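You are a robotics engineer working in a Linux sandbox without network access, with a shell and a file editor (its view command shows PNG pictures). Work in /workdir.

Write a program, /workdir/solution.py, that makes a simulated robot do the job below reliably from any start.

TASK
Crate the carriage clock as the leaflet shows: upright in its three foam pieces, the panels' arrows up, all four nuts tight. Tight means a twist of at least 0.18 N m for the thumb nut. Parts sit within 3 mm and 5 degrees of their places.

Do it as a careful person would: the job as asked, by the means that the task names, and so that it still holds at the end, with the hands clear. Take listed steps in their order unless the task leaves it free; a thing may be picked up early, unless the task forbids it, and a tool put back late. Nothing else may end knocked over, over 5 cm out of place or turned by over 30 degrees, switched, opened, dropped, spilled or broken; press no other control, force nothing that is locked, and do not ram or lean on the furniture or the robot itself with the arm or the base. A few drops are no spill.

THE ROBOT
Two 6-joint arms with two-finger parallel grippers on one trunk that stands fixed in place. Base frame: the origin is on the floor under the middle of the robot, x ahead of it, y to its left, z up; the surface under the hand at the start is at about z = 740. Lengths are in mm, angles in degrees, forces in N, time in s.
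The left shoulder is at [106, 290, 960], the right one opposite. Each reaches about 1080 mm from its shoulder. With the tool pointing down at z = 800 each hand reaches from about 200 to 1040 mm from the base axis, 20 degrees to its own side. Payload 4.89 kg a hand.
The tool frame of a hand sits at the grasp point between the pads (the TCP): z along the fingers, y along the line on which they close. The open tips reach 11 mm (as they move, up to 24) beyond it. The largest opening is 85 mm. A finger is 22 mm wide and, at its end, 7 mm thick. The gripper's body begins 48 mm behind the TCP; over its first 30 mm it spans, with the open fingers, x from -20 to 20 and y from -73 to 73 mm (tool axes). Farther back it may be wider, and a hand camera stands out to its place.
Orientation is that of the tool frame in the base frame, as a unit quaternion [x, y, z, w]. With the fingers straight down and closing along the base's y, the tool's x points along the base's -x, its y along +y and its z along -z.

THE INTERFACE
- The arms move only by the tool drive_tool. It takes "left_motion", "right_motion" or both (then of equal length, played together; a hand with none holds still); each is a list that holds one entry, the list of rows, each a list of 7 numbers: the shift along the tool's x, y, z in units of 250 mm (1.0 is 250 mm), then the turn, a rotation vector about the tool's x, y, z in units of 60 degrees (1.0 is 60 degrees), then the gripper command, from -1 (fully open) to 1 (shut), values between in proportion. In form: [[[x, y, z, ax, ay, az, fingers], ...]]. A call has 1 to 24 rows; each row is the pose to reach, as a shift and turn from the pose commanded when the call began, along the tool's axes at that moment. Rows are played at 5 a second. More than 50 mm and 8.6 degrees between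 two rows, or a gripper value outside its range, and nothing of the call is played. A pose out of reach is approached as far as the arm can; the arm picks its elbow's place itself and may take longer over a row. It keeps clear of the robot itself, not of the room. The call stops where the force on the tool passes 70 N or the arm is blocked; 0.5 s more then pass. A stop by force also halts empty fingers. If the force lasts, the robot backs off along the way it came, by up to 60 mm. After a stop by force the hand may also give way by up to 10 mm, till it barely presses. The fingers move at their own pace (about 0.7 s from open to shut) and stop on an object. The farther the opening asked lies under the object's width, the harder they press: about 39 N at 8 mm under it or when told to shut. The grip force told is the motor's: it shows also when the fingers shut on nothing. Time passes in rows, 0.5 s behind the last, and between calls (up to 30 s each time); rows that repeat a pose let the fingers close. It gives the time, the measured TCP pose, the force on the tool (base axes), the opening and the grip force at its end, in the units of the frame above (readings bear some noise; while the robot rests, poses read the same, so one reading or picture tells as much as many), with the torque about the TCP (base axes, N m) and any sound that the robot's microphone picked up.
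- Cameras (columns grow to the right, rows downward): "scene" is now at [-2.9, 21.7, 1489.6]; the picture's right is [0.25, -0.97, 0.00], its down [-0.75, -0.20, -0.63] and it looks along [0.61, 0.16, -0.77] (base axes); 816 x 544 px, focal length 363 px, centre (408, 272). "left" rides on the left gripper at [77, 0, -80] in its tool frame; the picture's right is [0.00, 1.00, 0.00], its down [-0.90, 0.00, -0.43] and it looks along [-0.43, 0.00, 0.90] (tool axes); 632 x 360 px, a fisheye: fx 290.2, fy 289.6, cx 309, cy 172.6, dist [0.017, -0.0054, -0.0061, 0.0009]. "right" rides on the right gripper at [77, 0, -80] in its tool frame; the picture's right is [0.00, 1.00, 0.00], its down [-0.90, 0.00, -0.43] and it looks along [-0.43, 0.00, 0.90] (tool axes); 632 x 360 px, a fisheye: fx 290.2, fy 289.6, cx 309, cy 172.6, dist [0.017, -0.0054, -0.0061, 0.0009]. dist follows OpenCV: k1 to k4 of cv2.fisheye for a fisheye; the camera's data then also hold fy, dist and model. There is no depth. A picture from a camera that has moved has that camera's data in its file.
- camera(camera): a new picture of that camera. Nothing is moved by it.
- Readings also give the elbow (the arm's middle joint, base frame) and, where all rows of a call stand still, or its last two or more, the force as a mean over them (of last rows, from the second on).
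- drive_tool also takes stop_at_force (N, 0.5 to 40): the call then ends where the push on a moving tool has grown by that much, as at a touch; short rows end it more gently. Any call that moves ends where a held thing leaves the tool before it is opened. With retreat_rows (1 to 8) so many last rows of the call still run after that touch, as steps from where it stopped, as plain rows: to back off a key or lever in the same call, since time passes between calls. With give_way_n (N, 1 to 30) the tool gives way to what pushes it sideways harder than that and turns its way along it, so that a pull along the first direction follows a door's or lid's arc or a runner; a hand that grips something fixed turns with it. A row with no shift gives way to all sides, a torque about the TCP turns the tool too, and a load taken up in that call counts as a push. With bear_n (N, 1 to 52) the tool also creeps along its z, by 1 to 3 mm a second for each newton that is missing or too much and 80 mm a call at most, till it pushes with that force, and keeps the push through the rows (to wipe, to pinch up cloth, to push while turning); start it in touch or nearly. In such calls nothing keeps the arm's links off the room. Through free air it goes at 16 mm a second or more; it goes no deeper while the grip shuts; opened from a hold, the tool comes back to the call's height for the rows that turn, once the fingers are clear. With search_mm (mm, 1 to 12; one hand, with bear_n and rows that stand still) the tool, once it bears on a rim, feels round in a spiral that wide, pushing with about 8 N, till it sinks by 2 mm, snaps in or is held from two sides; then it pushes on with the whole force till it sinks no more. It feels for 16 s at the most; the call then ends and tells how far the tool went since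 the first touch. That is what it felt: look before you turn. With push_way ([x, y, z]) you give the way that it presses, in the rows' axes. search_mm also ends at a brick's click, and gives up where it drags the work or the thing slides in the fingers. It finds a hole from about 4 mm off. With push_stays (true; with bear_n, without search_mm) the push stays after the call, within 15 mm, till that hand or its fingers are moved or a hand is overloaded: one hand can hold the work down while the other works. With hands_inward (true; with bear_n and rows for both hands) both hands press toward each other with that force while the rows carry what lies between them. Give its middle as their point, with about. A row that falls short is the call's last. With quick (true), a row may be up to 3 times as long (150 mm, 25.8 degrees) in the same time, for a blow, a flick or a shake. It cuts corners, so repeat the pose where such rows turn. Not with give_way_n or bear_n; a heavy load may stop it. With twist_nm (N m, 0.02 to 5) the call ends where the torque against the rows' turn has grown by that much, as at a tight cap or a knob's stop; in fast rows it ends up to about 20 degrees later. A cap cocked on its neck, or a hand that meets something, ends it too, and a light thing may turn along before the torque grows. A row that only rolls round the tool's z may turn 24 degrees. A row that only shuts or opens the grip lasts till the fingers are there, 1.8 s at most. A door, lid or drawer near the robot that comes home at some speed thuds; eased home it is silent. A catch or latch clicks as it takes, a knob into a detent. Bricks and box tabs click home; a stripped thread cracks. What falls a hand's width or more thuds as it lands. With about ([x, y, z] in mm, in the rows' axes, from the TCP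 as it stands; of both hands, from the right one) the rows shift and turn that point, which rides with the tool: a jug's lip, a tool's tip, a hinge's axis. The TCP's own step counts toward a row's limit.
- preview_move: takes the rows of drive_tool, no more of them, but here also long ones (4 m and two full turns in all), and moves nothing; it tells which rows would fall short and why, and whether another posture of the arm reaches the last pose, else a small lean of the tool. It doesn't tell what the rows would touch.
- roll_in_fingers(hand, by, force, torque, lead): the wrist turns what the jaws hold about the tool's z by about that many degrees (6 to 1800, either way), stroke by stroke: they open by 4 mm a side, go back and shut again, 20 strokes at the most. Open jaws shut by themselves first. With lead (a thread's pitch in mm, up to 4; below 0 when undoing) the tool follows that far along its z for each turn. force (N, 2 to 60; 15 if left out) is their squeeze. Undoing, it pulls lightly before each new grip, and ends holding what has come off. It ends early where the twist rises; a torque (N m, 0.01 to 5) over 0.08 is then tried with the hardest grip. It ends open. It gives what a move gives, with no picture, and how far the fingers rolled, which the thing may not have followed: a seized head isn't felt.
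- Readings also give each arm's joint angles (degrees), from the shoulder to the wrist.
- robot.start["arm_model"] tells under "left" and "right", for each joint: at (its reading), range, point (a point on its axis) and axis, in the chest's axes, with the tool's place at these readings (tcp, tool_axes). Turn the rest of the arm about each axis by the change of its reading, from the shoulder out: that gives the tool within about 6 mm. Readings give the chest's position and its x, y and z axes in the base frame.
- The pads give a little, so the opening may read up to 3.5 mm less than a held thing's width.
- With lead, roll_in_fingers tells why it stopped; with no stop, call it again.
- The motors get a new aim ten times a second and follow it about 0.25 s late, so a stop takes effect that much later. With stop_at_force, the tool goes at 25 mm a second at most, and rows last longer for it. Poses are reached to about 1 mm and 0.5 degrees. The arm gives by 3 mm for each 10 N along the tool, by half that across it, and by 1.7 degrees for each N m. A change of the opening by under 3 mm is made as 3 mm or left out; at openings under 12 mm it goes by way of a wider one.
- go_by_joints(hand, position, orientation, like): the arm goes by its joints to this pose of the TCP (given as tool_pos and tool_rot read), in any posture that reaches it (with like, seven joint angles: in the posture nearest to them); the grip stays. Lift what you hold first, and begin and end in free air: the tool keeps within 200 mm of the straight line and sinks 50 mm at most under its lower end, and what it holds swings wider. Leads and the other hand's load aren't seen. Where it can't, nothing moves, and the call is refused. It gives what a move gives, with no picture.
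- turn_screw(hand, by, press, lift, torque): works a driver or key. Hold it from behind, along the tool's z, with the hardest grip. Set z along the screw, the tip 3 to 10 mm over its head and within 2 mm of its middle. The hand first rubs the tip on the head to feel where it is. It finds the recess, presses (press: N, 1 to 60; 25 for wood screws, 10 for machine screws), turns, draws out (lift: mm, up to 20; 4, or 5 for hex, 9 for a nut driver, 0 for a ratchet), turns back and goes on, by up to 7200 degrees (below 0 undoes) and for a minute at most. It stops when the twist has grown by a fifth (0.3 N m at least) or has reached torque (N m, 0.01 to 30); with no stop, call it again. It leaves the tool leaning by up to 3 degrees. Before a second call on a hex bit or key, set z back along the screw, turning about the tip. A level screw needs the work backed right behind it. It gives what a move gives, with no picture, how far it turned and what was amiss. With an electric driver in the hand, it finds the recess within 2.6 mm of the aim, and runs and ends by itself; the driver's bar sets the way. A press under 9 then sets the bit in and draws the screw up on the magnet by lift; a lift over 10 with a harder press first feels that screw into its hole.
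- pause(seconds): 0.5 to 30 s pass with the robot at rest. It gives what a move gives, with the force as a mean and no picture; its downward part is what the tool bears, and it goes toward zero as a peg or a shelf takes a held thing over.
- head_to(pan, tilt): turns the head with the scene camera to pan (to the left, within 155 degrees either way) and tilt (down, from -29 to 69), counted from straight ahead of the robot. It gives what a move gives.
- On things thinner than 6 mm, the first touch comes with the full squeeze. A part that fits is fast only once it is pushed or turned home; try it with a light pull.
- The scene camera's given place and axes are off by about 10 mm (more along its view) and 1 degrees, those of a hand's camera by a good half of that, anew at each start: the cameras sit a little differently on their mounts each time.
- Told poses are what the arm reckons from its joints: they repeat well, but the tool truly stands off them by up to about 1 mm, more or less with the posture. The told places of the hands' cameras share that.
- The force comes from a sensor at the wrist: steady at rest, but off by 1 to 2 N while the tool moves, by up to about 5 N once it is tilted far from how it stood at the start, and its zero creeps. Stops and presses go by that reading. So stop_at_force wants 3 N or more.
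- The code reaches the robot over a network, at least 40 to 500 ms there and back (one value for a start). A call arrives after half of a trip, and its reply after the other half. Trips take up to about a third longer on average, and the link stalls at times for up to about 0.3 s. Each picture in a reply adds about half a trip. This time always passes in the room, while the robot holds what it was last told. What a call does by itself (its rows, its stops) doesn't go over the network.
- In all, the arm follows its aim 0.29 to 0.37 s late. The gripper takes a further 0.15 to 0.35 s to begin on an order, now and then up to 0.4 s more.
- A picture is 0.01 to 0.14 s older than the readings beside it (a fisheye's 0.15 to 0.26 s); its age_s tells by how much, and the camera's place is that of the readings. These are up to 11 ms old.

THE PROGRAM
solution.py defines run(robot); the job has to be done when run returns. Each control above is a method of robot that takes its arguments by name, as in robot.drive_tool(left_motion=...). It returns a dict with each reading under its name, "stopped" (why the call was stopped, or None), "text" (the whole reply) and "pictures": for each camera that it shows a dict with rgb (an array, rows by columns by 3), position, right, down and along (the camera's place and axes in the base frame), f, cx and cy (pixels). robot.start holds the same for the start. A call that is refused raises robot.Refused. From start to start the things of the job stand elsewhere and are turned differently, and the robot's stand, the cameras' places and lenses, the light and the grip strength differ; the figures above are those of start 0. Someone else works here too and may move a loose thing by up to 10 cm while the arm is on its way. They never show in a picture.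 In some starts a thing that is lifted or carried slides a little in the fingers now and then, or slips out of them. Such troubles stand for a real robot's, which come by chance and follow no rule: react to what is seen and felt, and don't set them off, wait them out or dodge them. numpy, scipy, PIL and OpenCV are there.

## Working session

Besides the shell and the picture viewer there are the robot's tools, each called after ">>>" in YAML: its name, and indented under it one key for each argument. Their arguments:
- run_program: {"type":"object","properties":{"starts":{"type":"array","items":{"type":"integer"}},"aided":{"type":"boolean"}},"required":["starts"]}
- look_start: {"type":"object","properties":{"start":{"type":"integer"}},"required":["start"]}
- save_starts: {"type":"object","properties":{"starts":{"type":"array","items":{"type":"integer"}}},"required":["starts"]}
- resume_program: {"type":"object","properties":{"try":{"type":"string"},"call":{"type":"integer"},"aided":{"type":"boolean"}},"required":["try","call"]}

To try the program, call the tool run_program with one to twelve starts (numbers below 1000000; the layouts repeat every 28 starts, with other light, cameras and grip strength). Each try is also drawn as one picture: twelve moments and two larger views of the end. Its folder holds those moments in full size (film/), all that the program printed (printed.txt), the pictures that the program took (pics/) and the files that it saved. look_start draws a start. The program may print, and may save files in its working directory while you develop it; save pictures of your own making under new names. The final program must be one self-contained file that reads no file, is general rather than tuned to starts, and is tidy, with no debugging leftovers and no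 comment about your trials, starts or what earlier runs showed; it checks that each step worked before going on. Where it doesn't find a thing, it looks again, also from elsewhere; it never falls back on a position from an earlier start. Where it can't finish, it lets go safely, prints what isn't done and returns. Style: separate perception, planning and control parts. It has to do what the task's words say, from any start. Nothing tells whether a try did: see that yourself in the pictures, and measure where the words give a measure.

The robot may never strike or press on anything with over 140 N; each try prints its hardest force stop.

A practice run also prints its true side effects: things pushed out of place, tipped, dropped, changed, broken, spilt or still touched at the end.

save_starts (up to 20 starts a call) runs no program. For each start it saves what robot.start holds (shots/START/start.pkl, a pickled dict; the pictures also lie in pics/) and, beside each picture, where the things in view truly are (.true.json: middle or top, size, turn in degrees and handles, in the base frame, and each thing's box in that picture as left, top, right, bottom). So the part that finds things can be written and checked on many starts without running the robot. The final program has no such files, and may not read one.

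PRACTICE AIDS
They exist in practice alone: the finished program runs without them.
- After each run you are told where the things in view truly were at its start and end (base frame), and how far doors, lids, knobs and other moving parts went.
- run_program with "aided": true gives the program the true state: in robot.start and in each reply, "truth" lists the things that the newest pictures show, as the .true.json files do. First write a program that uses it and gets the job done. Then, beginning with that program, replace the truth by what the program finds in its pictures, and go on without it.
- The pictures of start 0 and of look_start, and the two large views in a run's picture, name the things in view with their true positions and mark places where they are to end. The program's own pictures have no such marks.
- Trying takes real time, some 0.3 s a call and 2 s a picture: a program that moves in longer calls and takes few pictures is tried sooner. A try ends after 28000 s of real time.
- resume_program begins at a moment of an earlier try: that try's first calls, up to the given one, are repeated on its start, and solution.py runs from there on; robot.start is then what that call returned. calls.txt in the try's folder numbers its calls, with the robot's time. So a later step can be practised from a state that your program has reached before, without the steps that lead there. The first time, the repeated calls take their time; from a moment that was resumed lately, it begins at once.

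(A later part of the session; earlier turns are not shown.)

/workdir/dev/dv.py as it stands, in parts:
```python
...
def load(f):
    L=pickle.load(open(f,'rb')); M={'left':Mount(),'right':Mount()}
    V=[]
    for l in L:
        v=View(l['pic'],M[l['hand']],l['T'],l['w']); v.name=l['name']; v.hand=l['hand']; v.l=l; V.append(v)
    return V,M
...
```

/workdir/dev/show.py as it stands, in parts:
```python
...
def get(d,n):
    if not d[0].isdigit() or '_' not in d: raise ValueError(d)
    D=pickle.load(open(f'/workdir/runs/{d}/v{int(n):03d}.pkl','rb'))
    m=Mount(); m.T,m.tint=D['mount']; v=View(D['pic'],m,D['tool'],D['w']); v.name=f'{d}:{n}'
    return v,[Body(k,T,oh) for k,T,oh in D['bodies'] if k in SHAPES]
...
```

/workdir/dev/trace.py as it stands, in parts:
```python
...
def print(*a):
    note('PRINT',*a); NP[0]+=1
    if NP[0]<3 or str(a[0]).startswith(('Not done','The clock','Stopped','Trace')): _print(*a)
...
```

```bash
cd /workdir && W=210 dev/lg 015 13 "===== 7" | head -90; cat dev/touches.py
```

```text
===== 7 panel call 205 t 517.3 real 849
== plan panel left slot [ 626 -230  800] tilt 0 lean 0 heading 87 open 22 22 cost 10.46
   #206 drive r  1 t 523.2 [603.9 75.8 945.9] F[0.4 -0.5 -1.1] w 48.4 0.0   e[0.2 0.3 -0.2] c[-0.4 0.0 -0.9] a0.0
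   #207 drive r  11 t 526.4 [496.5 -330.2 1014.9] F[-0.4 -0.7 -0.3] w 48.4 0.0   e[-0.7 -0.4 -1.2] c[-1.1 -0.4 -2.0] a0.5
   #208 drive r  11 t 529.5 [399.3 -699.6 1081.3] F[0.4 0.0 -0.4] w 48.4 0.0   e[-0.7 0.4 1.3] c[-1.1 -0.6 -2.8] a0.3
   #209 drive l  17 t 533.8 [632.2 143.4 970.2] F[-0.2 0.3 0.8] w 48.0 0.0   e[-0.0 -0.5 0.3] c[-1.4 -0.9 -1.4] a0.2
  view 86 l
  crate [0.76] 1010 [-0.6   0.01 -0.47  0.03 -0.02  0.01]
   #211 drive l  15 t 538.2 [626.2 -229.7 955.1] F[-0.5 0.1 0.3] w 22.0 0.0   e[0.2 0.7 -0.8] c[-2.8 -0.1 -3.7] a0.2
  view 87 l
  track panel [0.81] [ 0.92 -0.25 -0.18  0.38  0.15 -0.03]
   #213 drive l saf=4.0 2 t 541.6 [628.1 -229.5 902.2] F[-0.4 0.0 0.0] w 22.0 0.0   e[0.5 -0.4 -0.6] c[-2.4 -0.4 -4.2] a0.5
  view 88 l
  track panel [0.82] [-0.19 -0.2  -0.8  -0.04  0.02 -0.  ]
   #215 drive l saf=4.0 8 t 545.1 [627.4 -228.8 860.4] F[-0.5 0.6 0.2] w 22.0 0.2   e[-0.2 0.5 0.4] c[-2.4 0.4 -3.8] a0.4
  short [-0.47  0.23 -0.45]
   #216 drive l  2 t 546.8 [627.4 -228.9 860.5] F[-0.4 0.4 0.3] w 5.9 27.8   e[0.0 -0.1 0.1] c[-2.4 0.3 -3.7] a0.5
   #217 drive l saf=3.9000000000000004 4 t 552.5 [627.9 -229.1 980.2] F[-0.4 -0.1 -0.5] w 5.9 27.2   e[0.5 -0.2 0.1] c[-2.2 -0.7 -3.5] a0.0
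  view 89 l
  load panel [0.62 0.73] [-0.7  -0.35  0.09  0.07  0.01 -0.02]
   #219 drive l  5 t 554.9 [597.3 -228.7 1041.5] F[-0.6 0.5 -0.6] w 5.9 27.8   e[0.1 0.4 -0.2] c[-2.3 -0.5 -3.8] a0.1
   #220 drive l  14 t 558.7 [596.4 -28.4 1045.5] F[-0.4 -0.1 -0.4] w 5.9 27.2   e[-0.8 -0.5 0.1] c[-1.7 -1.0 -2.1] a0.4
   #221 drive l  13 t 562.2 [597.0 145.1 1047.6] F[-0.2 -0.3 -0.8] w 5.9 27.8   e[-0.2 0.3 -1.0] c[-1.6 -0.8 -1.5] a0.1
   #222 drive l  7 t 564.5 [741.0 145.1 1049.0] F[-0.9 -0.1 0.1] w 5.9 27.3   e[0.0 0.3 0.4] c[-1.6 -0.8 -1.5] a0.1
  view 90 l
  load panel [0.56 0.65 0.69 0.62 0.68] [ 0.35  0.2   5.69 -0.07 -0.    0.01]
  crate [0.78] 1211 [-0.93 -0.01 -0.25  0.04  0.02  0.01]
  off 1.31 [  0.44   0.07 -41.47]
   #224 drive l saf=5 2 t 567.8 [742.0 145.1 1007.7] F[-1.1 0.1 -0.1] w 5.9 27.1   e[0.6 -0.1 0.2] c[-1.1 -0.6 -1.3] a0.4
  view 91 l
  load panel [0.74 0.72] [-0.02  0.01  0.   -0.   -0.    0.  ]
  crate [0.8] 1141 [ 0.09  0.05 -0.41 -0.04  0.02 -0.16]
  off 1.2 [ 0.28 -0.06 -0.42]
   #226 drive l saf=5 3 t 570.0 [741.8 144.9 1006.9] F[-0.1 0.4 0.0] w 5.9 28.1   e[-0.5 -0.1 -0.4] c[-1.6 -0.8 -1.7] a0.3
  view 92 l
  load panel [0.74 0.73] [-0.03  0.    0.   -0.   -0.    0.  ]
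  crate [0.8] 1141 [ 0.03 -0.24 -0.31 -0.01 -0.01  0.22]
  off 0.9 [0.55 0.07 0.51]
   #228 drive l saf=4 18 t 573.0 [742.5 144.9 997.2] F[-0.2 0.6 1.3] w 5.9 28.1 r8 (left hand): TOUCH  
  height 110.79
   #229 drive l bear_n=8.0 search_mm=2 2 t 590.5 [743.5 146.9 990.6] F[-1.4 3.3 7.6] w 5.9 27.5  {'the left tool went since the first touch': [1.2 1.7 -6.2]} 
   #230 drive l saf=6 11 t 592.0 [743.5 146.5 989.5] F[-0.4 0.3 -0.8] w 5.9 27.3 r2 (left hand): TOUCH  
  height 103.09
   #231 drive l bear_n=8.0 search_mm=3 2 t 609.7 [743.4 145.5 981.6] F[-0.3 5.8 8.5] w 5.9 27.4  {'the left tool went since the first touch': [0.3 -0.6 -6.3]} 
   #232 drive l saf=6 10 t 611.0 [743.9 144.0 980.2] F[-0.4 0.6 0.6] w 5.9 27.2 r1 (left hand): TOUCH  
  height 93.79
   #233 drive l bear_n=8.0 search_mm=4 2 t 626.4 [741.6 150.1 970.0] F[-0.4 1.0 1.3] w 5.9 27.4 r2 (left hand): it sank and bears again or is held from two sides {'the left tool went since the first touch': [-2
   #234 drive l saf=6 9 t 627.7 [741.7 150.6 969.2] F[-0.4 0.5 -0.8] w 5.9 27.7 r1 (left hand): TOUCH  
  height 82.79
   #235 drive l bear_n=8.0 search_mm=5 2 t 635.5 [740.2 155.6 961.1] F[-0.7 1.1 0.2] w 5.9 27.6 r2 (left hand): it sank and bears again or is held from two sides {'the left tool went since the first touch': [-1
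   #236 drive l saf=12 3 t 640.1 [740.3 155.5 1053.9] F[-0.3 0.4 -1.3] w 5.9 27.4   e[0.1 -0.1 -0.5] c[0.1 -0.1 -0.5] a0.1
   #237 drive l  15 t 644.1 [742.8 145.1 1054.9] F[-0.7 0.5 -0.3] w 5.9 27.9   e[0.5 0.1 0.5] c[0.6 0.0 -0.0] a0.2
  view 93 l
  load panel [0.22 0.57 0.41 0.4 0.41] [ 3.01  0.05  0.75 -0.06 -3.77 -0.78]
  crate [0.62] 988 [ 3.24  2.25 -0.69  0.04  0.02 -2.41]
  off 13.95 [  0.73  -9.48 -47.26]
   #239 drive l saf=5 5 t 648.0 [743.5 135.8 1007.2] F[-0.3 0.2 0.1] w 5.9 27.8   e[-0.0 0.2 -0.4] c[0.5 0.2 -0.5] a0.3
  view 94 l
  load panel [0.59 0.66 0.52 0.63 0.5] [-0.07  0.18  0.54 -0.04  2.23 -0.57]
  crate [0.73] 931 [-0.16  0.86 -0.65 -0.03  0.   -1.02]
  off 4.34 [ 0.01 -1.67  0.94]
   #241 drive l saf=5 3 t 650.2 [743.4 133.8 1008.2] F[-0.7 -0.1 0.2] w 5.9 27.9   e[-0.1 -0.3 0.1] c[0.4 -0.2 -0.4] a0.2
  view 95 l
  load panel [0.64 0.63 0.57 0.52 0.62] [-0.01  0.03 -0.   -0.   -0.   -0.  ]
  crate [0.76] 1023 [ 0.3   1.41 -0.27  0.06  0.02 -0.57]
  off 1.16 [ 0.09 -0.33  0.43]
   #243 drive l saf=4 18 t 652.4 [743.7 133.7 1007.3] F[0.2 0.1 1.2] w 5.9 27.8 r3 (left hand): TOUCH  
  height 119.67
   #244 drive l bear_n=8.0 search_mm=2 2 t 669.0 [742.4 137.6 999.2] F[-1.4 0.8 0.8] w 5.9 27.8 r2 (left hand): it sank and bears again or is held from two sides {'the left tool went since the first touch': [-1
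   #245 drive l saf=6 14 t 670.6 [742.5 138.7 998.4] F[-0.6 1.2 0.9] w 5.9 27.8 r4 (left hand): TOUCH  
  height 110.77
   #246 drive l bear_n=8.0 search_mm=3 2 t 677.7 [742.4 142.1 992.7] F[-0.1 0.5 0.3] w 5.9 27.8 r2 (left hand): it sank and bears again or is held from two sides {'the left tool went since the first touch': [-0
   #247 drive l saf=6 11 t 679.1 [742.9 142.7 991.3] F[-0.3 0.1 -0.6] w 5.9 27.7 r2 (left hand): TOUCH  
  height 103.67
   #248 drive l bear_n=8.0 search_mm=4 2 t 685.5 [741.6 152.5 975.7] F[-0.5 -0.5 -0.4] w 5.9 28.1 r2 (left hand): it sank and bears again or is held from two sides {'the left tool went since the first touch': [
   #249 drive l saf=6 9 t 686.8 [741.7 153.0 974.2] F[-0.7 0.0 -0.2] w 5.9 27.5 r1 (left hand): TOUCH  
  height 86.57
   #250 drive l bear_n=8.0 search_mm=5 2 t 693.0 [742.2 164.9 945.3] F[-0.9 -0.7 1.0] w 5.9 27.5 r2 (left hand): it sank and bears again or is held from two sides {'the left tool went since the first touch': [-
   #251 drive l saf=12 3 t 698.3 [741.9 165.3 1055.6] F[-0.5 0.1 -0.7] w 5.9 26.8   e[-0.3 0.4 -0.0] c[-0.3 0.4 -0.0] a0.0
   #252 drive l  17 t 702.7 [744.2 133.5 1056.1] F[-0.8 -0.1 0.0] w 5.9 27.9   e[0.7 0.0 0.5] c[0.4 0.4 0.4] a0.1
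  view 96 l
  load panel [0.44 0.54 0.45 0.39 0.56] [-6.48  0.36 11.85 -0.26  0.64  0.22]
  crate [0.77] 1118 [ 3.12  3.23 -0.31  0.02  0.03 -2.62]
  off 4.85 [  2.4   -0.09 -35.62]
   #254 drive l saf=5 2 t 705.8 [746.3 133.3 1020.4] F[0.0 -0.4 0.5] w 5.9 27.1   e[-0.3 -0.1 -0.1] c[0.1 0.3 0.3] a0.3
  view 97 l
  load panel [0.6 0.6 0.62 0.57 0.49] [-11.25   0.26   4.79  -0.22   0.55  -0.16]
  crate [0.78] 1156 [ 0.13  0.21 -0.53 -0.02  0.07  0.04]
  off 12.54 [ 1.34 11.23  4.7 ]
   #256 drive l saf=5 5 t 708.4 [747.4 144.3 1024.6] F[0.4 0.4 0.3] w 5.9 27.7   e[-0.2 -0.2 -0.5] c[-0.1 0.1 -0.2] a0.2
"""touches.py RUN kind: first touch of each insertion attempt"""
from dv import *
import re,glob
run,kind=sys.argv[1:3]
def vec(s): return np.array([float(x) for x in re.split('[ ,]+',s.strip())])
for d in sorted(glob.glob(f'/workdir/runs/{run}_start*'),key=lambda d:int(d.split('start')[1])):
    lines=open(d+'/log.txt').read().split('\n'); slot=None; view=None; prev=None; fresh=False
    for i,l in enumerate(lines):
        if l.startswith('====='): slot=l.split()[1:3]
        if l.startswith('== plan'): lean=re.search(r'lean (\S+)',l).group(1); side=l.split()[3][0]
        if l.startswith('  view'): view=int(l.split()[1]); fresh=True
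        m=re.search(r'F\[([^]]*)\].* M \[([^]]*)\]',l)
        if m:
            F,M=vec(m.group(1)),vec(m.group(2))
            if slot and slot[1]==kind and fresh and lines[i+1].startswith('  height'):
                D=pickle.load(open(f'{d}/v{view:03d}.pkl','rb')); B=D['bodies']; L=D['tool']@[T for k,T,oh in B if oh][0]
                h=float(lines[i+1].split()[1]); dF,dM=F-prev[0],M-prev[1]
                dM=dM+np.cross((D['tool']-L)[:3,3]/1000,dF)
                s='%s slot %s v%d %s lean %3s h %5.1f dF %s dM %s'%(d.split('start')[1],slot[0],view,side,lean,h,np.round(L[:3,:3].T@dF,1),np.round(L[:3,:3].T@dM,2))
                if kind=='panel':
                    base=[T for k,T,oh in B if k=='base'][0]
                    posts=[inv(L)@T for k,T,oh in B if k=='post']; posts=sorted(sorted(posts,key=lambda T:abs(T[1,3]))[:2],key=lambda T:T[0,3])
                    s+=' posts '+' | '.join('x%+.1f y%+.1f a%+.0f'%(abs(T[0,3])-68,T[1,3],wrap(yaw_of(T),90)) for T in posts)
                print(s); fresh=False
            prev=F,M
```

```bash
cd /workdir && dev/py dev/touches.py 015 post | head -70; dev/py dev/touches.py 015 panel | head -70; nproc; free -g
```

```text
0 slot 3 v49 l lean   0 h   0.7 dF [ 0.1 -0.2  1.8] dM [ 0.01  0.02 -0.01]
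0 slot 4 v61 l lean   0 h  33.0 dF [-0.2 -0.1 -0.4] dM [ 0.02 -0.06 -0.04]
0 slot 5 v67 l lean   0 h   0.3 dF [ 0.8 -0.1  1.1] dM [-0.    0.17 -0.02]
0 slot 6 v80 r lean   0 h   0.0 dF [ 0.1 -0.7  0.9] dM [0.18 0.06 0.  ]
1 slot 3 v53 l lean   0 h   0.7 dF [-0.2 -0.4  0.5] dM [ 0.04 -0.04 -0.  ]
1 slot 4 v73 r lean   0 h   0.8 dF [-0.7 -0.4  0.3] dM [ 0.04 -0.17 -0.  ]
1 slot 5 v80 l lean   0 h  -0.1 dF [-0.   0.2  0.5] dM [0.02 0.02 0.01]
1 slot 6 v89 r lean   0 h  -1.5 dF [ 0.6 -0.1  0.6] dM [0.02 0.14 0.02]
3 slot 3 v50 l lean   0 h  62.6 dF [-0.3 -1.2 -0.6] dM [-0.05 -0.01 -0.05]
3 slot 4 v57 l lean   0 h  90.7 dF [-0.2 -0.1 -0.4] dM [ 0.01 -0.05  0.02]
3 slot 5 v68 r lean   0 h   0.1 dF [0.1 0.5 0.7] dM [-0.1   0.    0.01]
3 slot 6 v78 r lean   0 h 105.2 dF [-0.1  0.2 -0.9] dM [ 0.03 -0.07 -0.  ]
5 slot 3 v48 l lean   0 h  87.3 dF [ 0.7 -0.  -0.4] dM [-0.07  0.15 -0.  ]
5 slot 3 v50 l lean   0 h 117.4 dF [0.  0.1 1.2] dM [ 0.01  0.02 -0.01]
5 slot 3 v62 l lean   0 h  87.6 dF [-0.5 -0.6  0.1] dM [ 0.12 -0.06 -0.02]
5 slot 3 v64 l lean   0 h  54.5 dF [ 0.8 -0.5  0.3] dM [ 0.12  0.17 -0.  ]
5 slot 3 v76 l lean   0 h  87.8 dF [-0.3 -0.  -0.7] dM [-0.01 -0.07 -0.01]
5 slot 3 v80 l lean   0 h 125.2 dF [ 0.3 -0.2  1.4] dM [ 0.03  0.04 -0.  ]
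5 slot 3 v93 l lean   0 h 146.6 dF [ 0.2 -0.1  1.4] dM [ 0.04  0.02 -0.01]
5 slot 3 v96 l lean   0 h 146.6 dF [0.3 0.3 1. ] dM [ 0.01  0.09 -0.  ]
5 slot 3 v100 l lean   0 h 146.5 dF [ 0.3 -0.1  0.2] dM [0.01 0.07 0.  ]
5 slot 3 v104 l lean   0 h 147.1 dF [-0.4  0.1  1.1] dM [-0.01 -0.03 -0.  ]
5 slot 3 v117 l lean   0 h 147.2 dF [-0.2  0.2  0.7] dM [-0.02  0.03 -0.01]
5 slot 3 v121 l lean   0 h 146.0 dF [0.2 0.3 0.8] dM [-0.04  0.07  0.  ]
5 slot 3 v123 l lean   0 h 147.3 dF [-0.7 -0.1  0.6] dM [ 0.01 -0.1  -0.02]
5 slot 3 v127 l lean   0 h 146.6 dF [-0.5 -0.3  1. ] dM [ 0.03 -0.04 -0.02]
6 slot 3 v67 l lean   0 h  63.7 dF [-0.9 -0.3 -0.3] dM [ 0.11 -0.17 -0.01]
6 slot 4 v74 r lean   0 h  77.3 dF [-0.4 -0.7  0.2] dM [ 0.03 -0.11 -0.04]
6 slot 5 v81 l lean   0 h  64.3 dF [ 0.8 -0.3 -0.9] dM [0.08 0.17 0.  ]
6 slot 6 v88 l lean   0 h  69.5 dF [ 0.2  0.2 -0.4] dM [-0.01  0.06 -0.02]
9 slot 3 v49 l lean   0 h  85.3 dF [-0.1 -0.  -1. ] dM [ 0.01 -0.05  0.  ]
9 slot 4 v56 r lean   0 h  87.0 dF [-0.5 -0.  -0.6] dM [ 0.02 -0.09 -0.02]
9 slot 5 v63 l lean   0 h   1.1 dF [-0.2 -0.3  0.7] dM [ 0.09 -0.03  0.01]
9 slot 6 v70 l lean   0 h   0.3 dF [0.6 0.5 0.8] dM [-0.1   0.14  0.01]
12 slot 3 v57 l lean   0 h   0.3 dF [-0.7  0.6  1.1] dM [-0.15 -0.15 -0.01]
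12 slot 4 v64 r lean   0 h   0.3 dF [ 0.1 -0.5  1.1] dM [ 0.08  0.01 -0.  ]
12 slot 5 v71 l lean   0 h  -0.5 dF [-0.3 -0.2  1.7] dM [ 0.   -0.05  0.01]
12 slot 6 v78 r lean   0 h  80.5 dF [ 0.1  0.9 -0.8] dM [-0.07  0.02 -0.  ]
13 slot 3 v55 l lean   0 h  82.0 dF [ 0.   0.5 -0.4] dM [-0.08  0.09  0.  ]
13 slot 4 v67 l lean   0 h   0.4 dF [-0.4  0.2 -0. ] dM [-0.08 -0.12  0.01]
13 slot 5 v73 l lean   0 h   0.3 dF [ 0.7 -0.2  0.5] dM [0.09 0.15 0.02]
13 slot 6 v80 r lean   0 h  30.7 dF [ 0.2  0.6 -1. ] dM [-0.07 -0.07 -0.02]
13 slot 6 v84 r lean   0 h  78.7 dF [ 0.4 -0.3 -0.2] dM [ 0.07  0.05 -0.01]
14 slot 3 v95 l lean   0 h  52.9 dF [ 0.1  0.3 -1.2] dM [-0.07  0.02 -0.02]
14 slot 4 v107 r lean -10 h  80.4 dF [ 0.2  0.4 -0.9] dM [-0.04 -0.07 -0.  ]
14 slot 5 v117 r lean   0 h 103.7 dF [0.3 1.1 0.7] dM [-0.16  0.04 -0.01]
14 slot 6 v149 r lean   0 h  26.0 dF [0.4 1.  0. ] dM [-0.15  0.07 -0.02]
17 slot 3 v49 l lean   0 h   3.4 dF [-0.4 -0.   0.7] dM [ 0.01 -0.1   0.02]
17 slot 4 v58 r lean   0 h  65.7 dF [-0.1 -0.   0.2] dM [ 0.   -0.03 -0.01]
17 slot 5 v65 l lean   0 h   1.1 dF [-0.  0.  1.] dM [-0.01  0.02 -0.01]
17 slot 6 v73 r lean   0 h  42.2 dF [-0.4  0.3 -0.2] dM [-0.07 -0.07 -0.02]
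22 slot 3 v49 l lean   0 h   0.1 dF [ 0.7  0.6 -0. ] dM [-0.13  0.13  0.01]
22 slot 4 v57 r lean   0 h   0.2 dF [ 0.3 -0.2  0.7] dM [-0.02 -0.09 -0.01]
22 slot 5 v65 r lean   0 h  87.7 dF [ 0.4 -0.3 -0.9] dM [ 0.03  0.07 -0.02]
22 slot 6 v71 r lean   0 h  87.8 dF [ 0.2 -0.2  0.1] dM [0.02 0.04 0.02]
24 slot 3 v58 r lean   0 h  -0.7 dF [0.5 0.4 3.5] dM [0.01 0.01 0.02]
24 slot 4 v64 r lean   0 h  -0.4 dF [-0.5 -0.1  0.1] dM [ 0.04 -0.11  0.  ]
24 slot 5 v71 r lean   0 h  -0.4 dF [-0.2  0.2  0.7] dM [-0.06 -0.08  0.01]
24 slot 6 v78 r lean   0 h  -0.4 dF [-0.3 -0.1  1.3] dM [ 0.01 -0.07  0.01]
0 slot 7 v89 l lean   0 h 104.8 dF [ 0.8 -0.2  0.4] dM [-0.03 -0.01  0.03] posts x+7.8 y-0.3 a+1 | x-8.4 y+0.5 a-2
0 slot 7 v92 l lean   0 h  97.0 dF [-0.9  0.4  0.4] dM [-0.07 -0.17  0.  ] posts x-0.8 y-1.0 a-3 | x-0.1 y-1.5 a-1
0 slot 7 v96 l lean   0 h  95.3 dF [-0.1  0.5  0.2] dM [-0.09  0.07 -0.01] posts x-1.2 y-2.5 a-5 | x+0.3 y-4.2 a-8
0 slot 7 v106 l lean   0 h  83.0 dF [-0.4  0.3  0.9] dM [-0.08 -0.02  0.04] posts x+65.5 y+1.5 a-11 | x-61.8 y-2.9 a-11
0 slot 7 v130 l lean   0 h 110.6 dF [-0.7 -0.1  0.8] dM [ 0.05 -0.21 -0.01] posts x+0.6 y+1.9 a-10 | x+2.1 y-2.7 a-11
0 slot 8 v136 l lean   0 h  -2.1 dF [ 1.1 -0.7  0.5] dM [-0.    0.18 -0.03] posts x+1.0 y+3.2 a-10 | x-0.1 y-0.3 a-9
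0 slot 9 v143 r lean   0 h   8.7 dF [0.  0.4 1. ] dM [-0.09 -0.07  0.02] posts x+0.7 y-1.8 a+2 | x+1.1 y+0.2 a+8
0 slot 9 v145 r lean   0 h   9.0 dF [ 0.4 -0.1  1. ] dM [-0.05  0.11 -0.02] posts x+1.1 y+0.6 a-1 | x-0.4 y+0.1 a-0
0 slot 9 v149 r lean   0 h 119.4 dF [-0.1 -0.7  1.4] dM [0.12 0.12 0.  ] posts x+0.2 y-0.5 a+1 | x+1.1 y-0.9 a-0
0 slot 9 v175 r lean   0 h 113.7 dF [-0.7 -0.4 -1.3] dM [ 0.1  -0.09  0.01] posts x+3.1 y-3.9 a+10 | x-1.3 y+2.3 a+12
0 slot 9 v185 r lean   0 h 100.2 dF [ 0.1 -1.5  0.2] dM [-0.    0.06  0.11] posts x+7.8 y-1.9 a+9 | x-5.4 y+1.5 a+11
0 slot 9 v189 r lean   0 h  60.3 dF [ 0.1 -0.1  0.2] dM [ 0.01 -0.05  0.01] posts x+8.7 y-0.6 a+11 | x-9.0 y+3.8 a+11
0 slot 9 v192 r lean   0 h  64.0 dF [ 0.9 -0.5  0.8] dM [ 0.13  0.16 -0.01] posts x+2.7 y-0.9 a+9 | x-0.2 y+2.1 a+9
1 slot 7 v97 r lean   0 h 111.3 dF [ 1.3 -0.1 -0.2] dM [ 0.1   0.05 -0.02] posts x+3.4 y-0.0 a-0 | x-3.9 y+0.4 a+0
1 slot 7 v100 r lean   0 h 104.8 dF [-0.7 -2.1 -0.1] dM [ 0.54 -0.22 -0.04] posts x+1.7 y+0.7 a-3 | x+0.3 y+0.3 a+0
1 slot 7 v104 r lean   0 h  58.0 dF [ 1.  -0.9  1.1] dM [0.16 0.26 0.02] posts x+3.2 y+0.4 a-2 | x-0.7 y-0.1 a-0
1 slot 7 v108 r lean   0 h  21.1 dF [-0.3  0.1  0.4] dM [-0.07 -0.    0.03] posts x-0.7 y-1.5 a-1 | x+1.8 y-4.8 a-1
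3 slot 7 v85 l lean   0 h  -1.5 dF [-0.8  0.   3.4] dM [ 0.   -0.18 -0.01] posts x+1.2 y-0.8 a-1 | x+0.1 y-1.3 a-0
3 slot 8 v94 l lean   0 h 109.6 dF [0.3 0.4 0.2] dM [-0.08  0.04 -0.01] posts x+1.7 y+0.2 a+0 | x-1.5 y+0.1 a-0
3 slot 8 v98 l lean   0 h 110.1 dF [-0.4  0.2  0.4] dM [-0.04 -0.04  0.01] posts x+1.3 y-0.1 a+0 | x+0.7 y-0.9 a-1
3 slot 8 v102 l lean   0 h 111.3 dF [-0.3  0.1  0.9] dM [ 0.03 -0.05 -0.04] posts x+5.6 y-0.3 a+0 | x-3.1 y-0.6 a-1
3 slot 8 v106 l lean   0 h 102.5 dF [0.  0.2 0.2] dM [-0.02  0.04  0.02] posts x+7.9 y+1.5 a+3 | x-5.5 y-0.0 a+0
3 slot 8 v115 r lean   0 h 110.0 dF [0.4 0.6 0.5] dM [-0.16  0.1  -0.01] posts x+0.8 y+1.0 a-4 | x+0.8 y+1.7 a+9
3 slot 8 v117 r lean   0 h 109.8 dF [0.7 0.2 0.7] dM [-0.03  0.19  0.01] posts x+0.9 y+1.2 a-5 | x+0.2 y+4.1 a+22
3 slot 8 v119 r lean   0 h 109.1 dF [-0.4 -0.2  0.6] dM [ 0.06 -0.09  0.  ] posts x+1.5 y+1.7 a-4 | x-0.6 y+6.7 a+30
3 slot 8 v121 r lean   0 h 111.1 dF [0.1 0.1 0.8] dM [-0.02  0.05 -0.  ] posts x-0.4 y+0.7 a-4 | x+1.2 y+5.8 a+31
3 slot 8 v126 r lean -10 h 105.3 dF [-0.4 -0.3 -0.1] dM [ 0.06 -0.08 -0.01] posts x+0.4 y-6.5 a+30 | x+0.1 y-1.3 a-4
3 slot 8 v136 r lean -10 h  78.3 dF [0.1 0.1 0.1] dM [-0.03  0.02 -0.  ] posts x-0.3 y-5.5 a+29 | x+1.6 y-1.0 a-2
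3 slot 8 v140 r lean -10 h  75.5 dF [-0.  -0.4  1.2] dM [ 0.1  -0.03 -0.02] posts x+27.9 y+92.5 a-12 | x-67.7 y-7.6 a+45
3 slot 8 v142 r lean -10 h  73.3 dF [-0.8  0.6  0.2] dM [-0.03 -0.1   0.  ] posts x+27.3 y+92.3 a-10 | x-66.4 y-8.0 a-45
6 slot 7 v95 r lean -10 h  -0.3 dF [0.6 0.  1. ] dM [-0.05  0.17  0.01] posts x-0.3 y+1.6 a+1 | x-0.1 y+1.3 a-1
6 slot 8 v101 r lean   0 h  -0.7 dF [-0.  -0.3  1.1] dM [ 0.1   0.04 -0.01] posts x-0.2 y-0.2 a-1 | x+2.0 y-0.8 a-2
6 slot 9 v107 r lean   0 h   0.2 dF [-0.5 -0.2  1.4] dM [ 0.05 -0.14  0.  ] posts x+0.3 y-0.3 a-1 | x-0.5 y-0.7 a-1
6 slot 10 v113 r lean   0 h  -2.8 dF [-0.4  1.   0.4] dM [-0.25 -0.11  0.01] posts x+1.4 y+0.2 a-1 | x-0.7 y-0.3 a-1
9 slot 7 v78 r lean   0 h  -3.1 dF [ 0.1 -0.4  0.5] dM [0.09 0.02 0.  ] posts x+0.2 y+1.1 a+2 | x+1.7 y+1.4 a+2
9 slot 8 v84 r lean   0 h 108.2 dF [0.5 0.2 1.5] dM [-0.05  0.17  0.  ] posts x-0.1 y-0.8 a-1 | x+0.6 y+0.0 a-1
9 slot 8 v88 r lean   0 h 116.5 dF [ 1.7  0.4 -2.2] dM [-0.    0.01 -0.05] posts x+30.8 y-1.0 a-3 | x-32.4 y-4.5 a-3
9 slot 8 v92 r lean   0 h  82.5 dF [0.1 0.5 1.4] dM [-0.04  0.01 -0.02] posts x+5.2 y+0.5 a+3 | x-3.9 y-0.9 a-6
9 slot 8 v96 r lean   0 h  84.5 dF [ 0.3 -0.3  1.2] dM [0.07 0.01 0.  ] posts x+4.2 y+0.4 a+7 | x-1.9 y-0.9 a-6
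9 slot 8 v101 r lean   0 h  -2.1 dF [ 0.1 -0.5  0.8] dM [ 0.15 -0.06  0.01] posts x+4.2 y-2.4 a+9 | x-2.7 y-1.3 a-5
9 slot 9 v107 r lean   0 h  -1.3 dF [0.9 0.2 3.4] dM [-0.01  0.27  0.03] posts x+1.2 y+1.4 a-7 | x-0.9 y+1.2 a+8
9 slot 10 v115 r lean   0 h 114.0 dF [-0.2  0.3  0.4] dM [-0.02 -0.09 -0.02] posts x+4.5 y+0.7 a-2 | x-3.1 y-0.1 a-5
12 slot 7 v84 r lean   0 h  -0.3 dF [0.2 0.2 0.7] dM [-0.07 -0.01  0.01] posts x+1.6 y-0.6 a+1 | x-0.7 y-0.8 a+0
12 slot 8 v92 r lean   0 h 104.0 dF [-0.  -0.5  0.6] dM [0.15 0.   0.  ] posts x+0.3 y+0.2 a+0 | x+0.8 y+0.9 a-1
12 slot 9 v100 r lean   0 h  99.2 dF [0.7 0.4 1.4] dM [-0.09  0.14  0.01] posts x+0.5 y-1.3 a+5 | x-0.4 y-0.4 a+1
12 slot 10 v106 r lean   0 h  -0.0 dF [ 0.4 -0.   1.1] dM [ 0.    0.09 -0.01] posts x+0.1 y+0.1 a-2 | x-0.3 y+0.5 a-0
13 slot 7 v92 l lean   0 h 110.8 dF [-0.2 -0.1  1.3] dM [ 0.1  -0.07  0.01] posts x-0.8 y+0.2 a-2 | x+0.8 y-0.8 a-6
13 slot 7 v95 l lean   0 h 119.7 dF [-0.2  0.9  1. ] dM [-0.19 -0.01  0.04] posts x+0.1 y+2.4 a-5 | x+0.3 y-2.1 a-9
13 slot 7 v99 l lean   0 h  81.5 dF [-1.8 -0.2  0.8] dM [ 0.03 -0.27  0.  ] posts x-4.3 y-2.3 a-1 | x+6.1 y-2.9 a-8
13 slot 7 v102 l lean   0 h  49.0 dF [-2.   0.5 -0.2] dM [-0.04 -0.13  0.  ] posts x+2.9 y-0.2 a+2 | x+0.2 y-0.5 a-3
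13 slot 8 v110 l lean   0 h 104.8 dF [-2.7 -0.7  0.3] dM [-0.    0.01  0.08] posts x+6.0 y-1.1 a-2 | x-5.3 y-3.0 a-6
13 slot 8 v126 l lean   0 h 106.6 dF [0.2 0.9 1.4] dM [-0.23  0.12  0.  ] posts x+0.2 y+1.9 a-7 | x+0.5 y-0.2 a-5
13 slot 8 v128 l lean   0 h   3.8 dF [ 0.6 -0.8  0.1] dM [0.14 0.11 0.05] posts x+0.8 y+0.9 a-8 | x+1.7 y+0.1 a+3
13 slot 9 v142 r lean   0 h 110.0 dF [-0.1 -0.1  1.1] dM [ 0.04 -0.02 -0.04] posts x+1.1 y+1.2 a-7 | x+1.7 y+1.3 a+8
13 slot 9 v144 r lean   0 h  56.9 dF [-0.3  0.9 -6.1] dM [-0.05 -0.42  0.07] posts x+0.3 y+1.4 a-8 | x+1.6 y+0.5 a+7
13 slot 10 v150 r lean   0 h 117.4 dF [-1.3 -0.1 -1.6] dM [ 0.05 -0.14 -0.03] posts x+4.3 y+1.9 a-7 | x+1.5 y+0.9 a+0
13 slot 10 v179 r lean   0 h   0.5 dF [-0.7  0.8 -0. ] dM [-0.09 -0.11  0.05] posts x-0.1 y-1.4 a+8 | x+1.5 y+1.7 a+9
14 slot 7 v155 r lean -20 h 109.7 dF [-1.   0.1  1.7] dM [-0.   -0.29  0.  ] posts x-0.1 y-0.2 a-2 | x-1.0 y-1.0 a+2
14 slot 7 v164 r lean -20 h  10.1 dF [-0.7 -0.5  0.2] dM [ 0.13 -0.14 -0.04] posts x+2.8 y+1.2 a-2 | x-2.6 y+0.4 a+3
14 slot 8 v170 r lean -10 h 108.7 dF [ 0.2 -0.1  2.5] dM [ 0.02 -0.   -0.  ] posts x+0.7 y+1.5 a-1 | x+0.1 y+0.3 a-0
14 slot 8 v173 r lean -10 h 110.2 dF [0.1 0.  0.3] dM [-0.02  0.04  0.  ] posts x+1.3 y-0.9 a+3 | x+0.3 y-2.0 a-8
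14 slot 8 v186 r lean -10 h 110.4 dF [-0.6  0.   1. ] dM [-0.   -0.19  0.02] posts x+0.9 y+2.2 a-5 | x+1.3 y+3.4 a+10
14 slot 8 v190 r lean -10 h 108.9 dF [0.3 0.3 2.3] dM [-0.07  0.18 -0.02] posts x+1.7 y+1.1 a-7 | x+1.0 y+4.8 a+6
14 slot 8 v204 r lean -10 h 111.6 dF [-0.1 -0.5  1.2] dM [0.14 0.01 0.01] posts x-0.6 y+0.7 a-8 | x+3.0 y+1.0 a+6
14 slot 8 v206 r lean -10 h 110.5 dF [ 1.2 -0.3  0.5] dM [0.06 0.28 0.03] posts x+1.5 y+2.5 a-9 | x+0.5 y+0.5 a-0
14 slot 8 v208 r lean -10 h 111.1 dF [ 0.1 -0.2  1.4] dM [0.09 0.07 0.03] posts x+1.4 y+1.7 a-8 | x-0.2 y-0.3 a-4
14 slot 8 v212 r lean -10 h 111.5 dF [0.2 0.4 0.9] dM [-0.07  0.04 -0.04] posts x-0.6 y+1.6 a-9 | x+1.3 y-0.4 a-3
17 slot 7 v79 r lean   0 h   0.6 dF [0.7 1.  0.9] dM [-0.21  0.17 -0.01] posts x+0.5 y-2.1 a-1 | x-0.4 y-1.5 a-0
17 slot 8 v87 r lean   0 h 106.4 dF [-1.9 -0.2 -0.7] dM [ 0.15 -0.05 -0.05] posts x+15.7 y+2.3 a-2 | x-17.1 y+0.9 a+1
17 slot 8 v89 r lean   0 h  80.6 dF [ 0.7  0.4 -0.7] dM [-0.06  0.04 -0.03] posts x+0.9 y+1.0 a-7 | x+1.5 y+1.9 a+6
2
               total        used        free      shared  buff/cache   available
Mem:               3           0           2           0           0           3
Swap:              0           0           0Exception ignored on flushing sys.stdout:
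BrokenPipeError: [Errno 32] Broken pipe
```

```bash
cd /workdir && ls shots/0 shots/0/pics; dev/py - <<'E'
import json,glob
for s in range(28):
    seen={}
    for f in glob.glob(f'/workdir/shots/{s}/pics/*.true.json'):
        d=json.load(open(f))
        items=d if isinstance(d,list) else d.get('things',d)
        if s==0 and not seen: print(json.dumps(d)[:1500])
        for it in items:
            try:
                if 'panel' in it['name']: seen[it['name']]=(it.get('yaw'),it.get('tilt'))
            except Exception as e: pass
    print(s,seen)
E
```

```text
shots/0:
pics
start.pkl

shots/0/pics:
000_left.json
000_left.png
000_left.true.json
000_right.json
000_right.png
000_right.true.json
000_scene.json
000_scene.png
000_scene.true.json
{"time_s": 0.0, "things": [{"name": "crate base", "centre": [577.0, 220.0, 826.0], "size": [170.0, 170.0, 172.0], "yaw": -92.0, "tilt": 0, "foot_top_z": [740.0, 912.0], "box": [339, 195, 422, 300]}, {"name": "foam cradle", "centre": [486.0, 394.0, 757.0], "size": [126.0, 126.0, 34.0], "yaw": -82.0, "tilt": 0, "foot_top_z": [740.0, 774.0], "box": [273, 253, 336, 304]}, {"name": "foam collar", "centre": [750.0, 567.0, 767.0], "size": [126.0, 126.0, 54.0], "yaw": 26.0, "tilt": 0, "foot_top_z": [740.0, 794.0], "box": [263, 175, 312, 220]}, {"name": "foam pad", "centre": [468.0, 590.0, 750.0], "size": [126.0, 126.0, 20.0], "yaw": -173.0, "tilt": 0, "foot_top_z": [740.0, 760.0], "box": [199, 247, 265, 293]}, {"name": "carriage clock", "centre": [607.0, 412.0, 778.0], "size": [48.0, 48.0, 75.0], "yaw": 23.0, "tilt": 0, "foot_top_z": [740.0, 815.0], "box": [305, 223, 328, 253]}, {"name": "corner post", "centre": [495.0, -124.0, 769.0], "size": [30.0, 30.0, 110.0], "yaw": 8.0, "tilt": 75, "foot_top_z": [740.0, 797.0], "box": [490, 306, 541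, 326]}, {"name": "side panel", "centre": [424.0, -211.0, 800.0], "size": [116.0, 6.0, 109.0], "yaw": -98.0, "tilt": 0, "foot_top_z": [746.0, 855.0], "box": [525, 322, 600, 368]}, {"name": "corner post", "centre": [405.0, -45.0, 795.0], "size": [30.0, 30.0, 110.0], "yaw": 71.0, "tilt": 0, "foot_top_z": [740.0, 850.0], "box": [466, 315, 493, 357]}, {"name": "side panel", "centre": [463.0, -217.0, 800.0], "size": [116.0, 6.0, 109.0], "yaw": -98.0, "til
0 {'side panel': (-98.0, 0)}
1 {'side panel': (-89.0, 0)}
2 {'side panel': (-95.0, 0)}
3 {'side panel': (-108.0, 0)}
4 {'side panel': (-96.0, 5)}
5 {'side panel': (-92.0, 0)}
6 {'side panel': (-78.0, 0)}
7 {'side panel': (-90.0, 0)}
8 {'side panel': (-109.0, 0)}
9 {'side panel': (-85.0, 0)}
10 {'side panel': (-92.0, 0)}
11 {'side panel': (-92.0, 0)}
12 {'side panel': (-88.0, 0)}
13 {'side panel': (-93.0, 0)}
14 {'side panel': (-98.0, 0)}
15 {'side panel': (-91.0, 0)}
16 {'side panel': (-91.0, 0)}
17 {'side panel': (-96.0, 0)}
18 {'side panel': (-91.0, 0)}
19 {'side panel': (-83.0, 0)}
20 {'side panel': (-96.0, 0)}
21 {'side panel': (-100.0, 0)}
22 {'side panel': (-92.0, 0)}
23 {'side panel': (-92.0, 5)}
24 {'side panel': (-91.0, 0)}
25 {'side panel': (-91.0, 0)}
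26 {'side panel': (-92.0, 0)}
27 {'side panel': (-92.0, 0)}
```

View /workdir/start0/pics/000_scene.png

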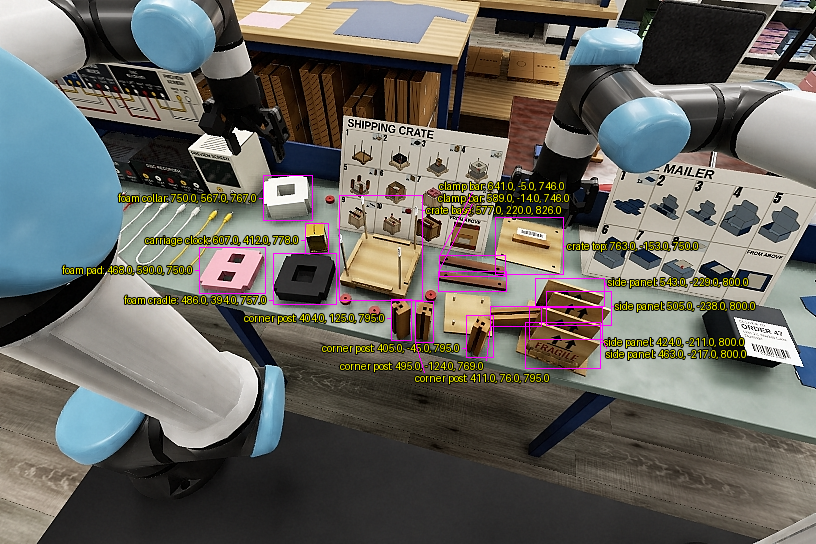

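```bash
cd /workdir && dev/py - <<'E'
import json,glob
for s in range(28):
    seen={}
    for f in glob.glob(f'/workdir/shots/{s}/pics/*.true.json'):
        for it in json.load(open(f))['things']:
            if 'panel' in it['name']: seen[tuple(it['centre'])]=it.get('tilt')
    print(s,list(seen.values()),end='; ')
E
echo; grep -A28 "===== 3 post" runs/015_start9/log.txt | cut -c1-220; cat dev/lg; cat dev/show.py
```

```text
0 [0, 0, 5, 0]; 1 [0, 0, 0, 0]; 2 [0, 0, 0, 0]; 3 [5, 0, 0, 0]; 4 [0, 0, 0, 5]; 5 [0, 0, 0, 0]; 6 [0, 0, 0, 0]; 7 [0, 0, 0, 0]; 8 [0, 0, 0, 0]; 9 [0, 0, 0, 0]; 10 [0, 0, 0, 0]; 11 [0, 0, 0, 0]; 12 [0, 0, 0, 0]; 13 [0, 0, 0, 0]; 14 [0, 4, 0, 0]; 15 [0, 2, 0, 0]; 16 [0, 5, 0, 0]; 17 [0, 0, 0, 0]; 18 [0, 0, 0, 0]; 19 [0, 0, 0, 0]; 20 [0, 0, 0, 0]; 21 [0, 0, 0, 0]; 22 [0, 0, 0, 0]; 23 [0, 0, 0, 5]; 24 [0, 0, 0, 0]; 25 [0, 0, 0, 0]; 26 [0, 0, 0, 0]; 27 [0, 0, 0, 0]; 
===== 3 post call 96 t 197.9 real 416
== plan post left slot [403 -51 795] tilt 0 lean 0 heading -27 open 48 48 cost 1.25
   #97 drive l  16 t 203.0 [403.7 -51.7 950.3] F[0.3 0.2 0.1] w 48.8 0.1   e[0.2 -0.1 -0.3] c[-0.1 0.2 -0.2] a0.1 M [-0.05, 0.03, 0.0]
  view 45 l
  track post [0.85] [-0.19 -0.51 -0.9  -0.04  0.03  0.11]
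   #99 drive l saf=4.0 2 t 206.1 [404.0 -51.7 896.4] F[0.6 -0.6 0.1] w 48.8 0.0   e[0.2 -0.5 -0.3] c[0.0 -0.4 -0.4] a0.3 M [0.08, 0.07, 0.01]
  view 46 l
  track post [0.85] [-0.17 -0.1   0.3   0.03 -0.01 -0.45]
   #101 drive l saf=4.0 8 t 209.3 [404.0 -51.1 855.3] F[0.5 -0.3 0.1] w 48.8 0.0   e[-0.0 0.1 0.3] c[0.1 -0.3 -0.1] a0.3 M [0.0, 0.05, 0.0]
  short [ 0.08  0.07 -0.33]
   #102 drive l  2 t 210.8 [404.0 -51.1 855.4] F[0.3 -0.3 0.4] w 30.0 36.8   e[0.0 0.0 0.1] c[0.1 -0.3 0.0] a0.0 M [0.0, 0.03, -0.01]
   #103 drive l saf=3.9000000000000004 5 t 216.6 [404.4 -50.6 980.2] F[0.4 0.3 -1.1] w 30.0 37.0   e[0.4 0.5 0.1] c[-0.4 0.3 0.1] a0.0 M [-0.06, 0.03, -0.02]
  view 47 l
  load post [0.8, 0.81] [-0.98 -0.11  0.29  0.09  0.41 -0.01]
   #105 drive l  20 t 221.7 [642.8 162.9 1047.5] F[0.0 0.3 -0.6] w 30.0 36.1   e[0.8 -1.2 -2.0] c[-1.3 0.5 -0.3] a0.4 M [-0.08, -0.03, -0.02]
  view 48 l
  load post [0.8, 0.78] [ 0.18  0.04  0.   -0.   -0.    0.  ]
  crate [np.float64(0.77)] 469 [ 0.95 -0.41 -0.02 -0.04 -0.07  0.07]
  off 1.54 [-1.02  0.33 -9.34]
   #107 drive l saf=5 2 t 223.4 [641.6 163.6 1038.8] F[0.1 0.1 0.3] w 30.0 36.9   e[-0.2 0.4 0.6] c[-1.4 0.8 0.3] a0.2 M [-0.03, -0.01, -0.01]
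  view 49 l
  load post [0.82, 0.79] [ 0.01  0.01 -0.   -0.   -0.   -0.  ]
  crate [np.float64(0.79)] 442 [-0.11 -0.21  0.08 -0.04 -0.06  0.04]
  off 0.45 [-0.07 -0.27 -0.51]
   #109 drive l saf=4 19 t 228.7 [641.7 163.7 966.6] F[0.2 0.1 -0.7] w 30.0 36.5 r11 (left hand): TOUCH   M [-0.04, 0.03, -0.01]
  height 85.31
   #110 drive l bear_n=8.0 search_mm=2 2 t 237.7 [642.0 163.9 887.3] F[0.1 -0.2 -0.1] w 30.0 36.9  {'the left tool went since the first touch': [0.0, -0.1, -78.0]}  M [0.0, 0.02, -0.02]
   #111 drive l saf=6 5 t 239.5 [641.9 163.6 879.9] F[0.8 0.7 1.3] w 30.0 36.1   e[-0.1 -0.3 1.1] c[-0.1 -0.3 1.1] a0.0 M [-0.1, 0.11, 0.0]
  height -1.39
#!/bin/bash
# lg RUN START [from-pattern] : compact log
sed -e 's/np.float64(\([^)]*\))/\1/g' -e 's/stop_at_force/saf/; s/the force on the tool changed by as much as was asked/TOUCH/; s/stopped in row \([0-9]*\) ([a-z]* hand):/r\1/; s/ M \[[^]]*\]//; s/, / /g' /workdir/runs/$1_start$2/log.txt | sed -n "/${3:-=====}/,\$p" | cut -c1-${W:-170}
"""show.py RUNDIR n1 n2 ... [-s scale] [-c cols] [-r 1 raw] [-x crop]: overlay dumps into /tmp/a.png"""
from dv import *
def get(d,n):
    if not d[0].isdigit() or '_' not in d: raise ValueError(d)
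    D=pickle.load(open(f'/workdir/runs/{d}/v{int(n):03d}.pkl','rb'))
    m=Mount(); m.T,m.tint=D['mount']; v=View(D['pic'],m,D['tool'],D['w']); v.name=f'{d}:{n}'
    return v,[Body(k,T,oh) for k,T,oh in D['bodies'] if k in SHAPES]
if __name__=='__main__':
    a=sys.argv[1:]; o={'-s':'1.5','-c':'2','-r':'0','-x':''}
    for k in o:
        if k in a: i=a.index(k); o[k]=a[i+1]; del a[i:i+2]
    ims=[];d=None
    for n in a:
        if '_' in n: d=n.replace('_','_start') if 'start' not in n else n; continue
        v,B=get(d,n); ims.append(overlay(v,B if o['-r']=='0' else [],float(o['-s']),eval(o['-x']) if o['-x'] else None))
    grid(ims,'/tmp/a.png',int(o['-c']))
```

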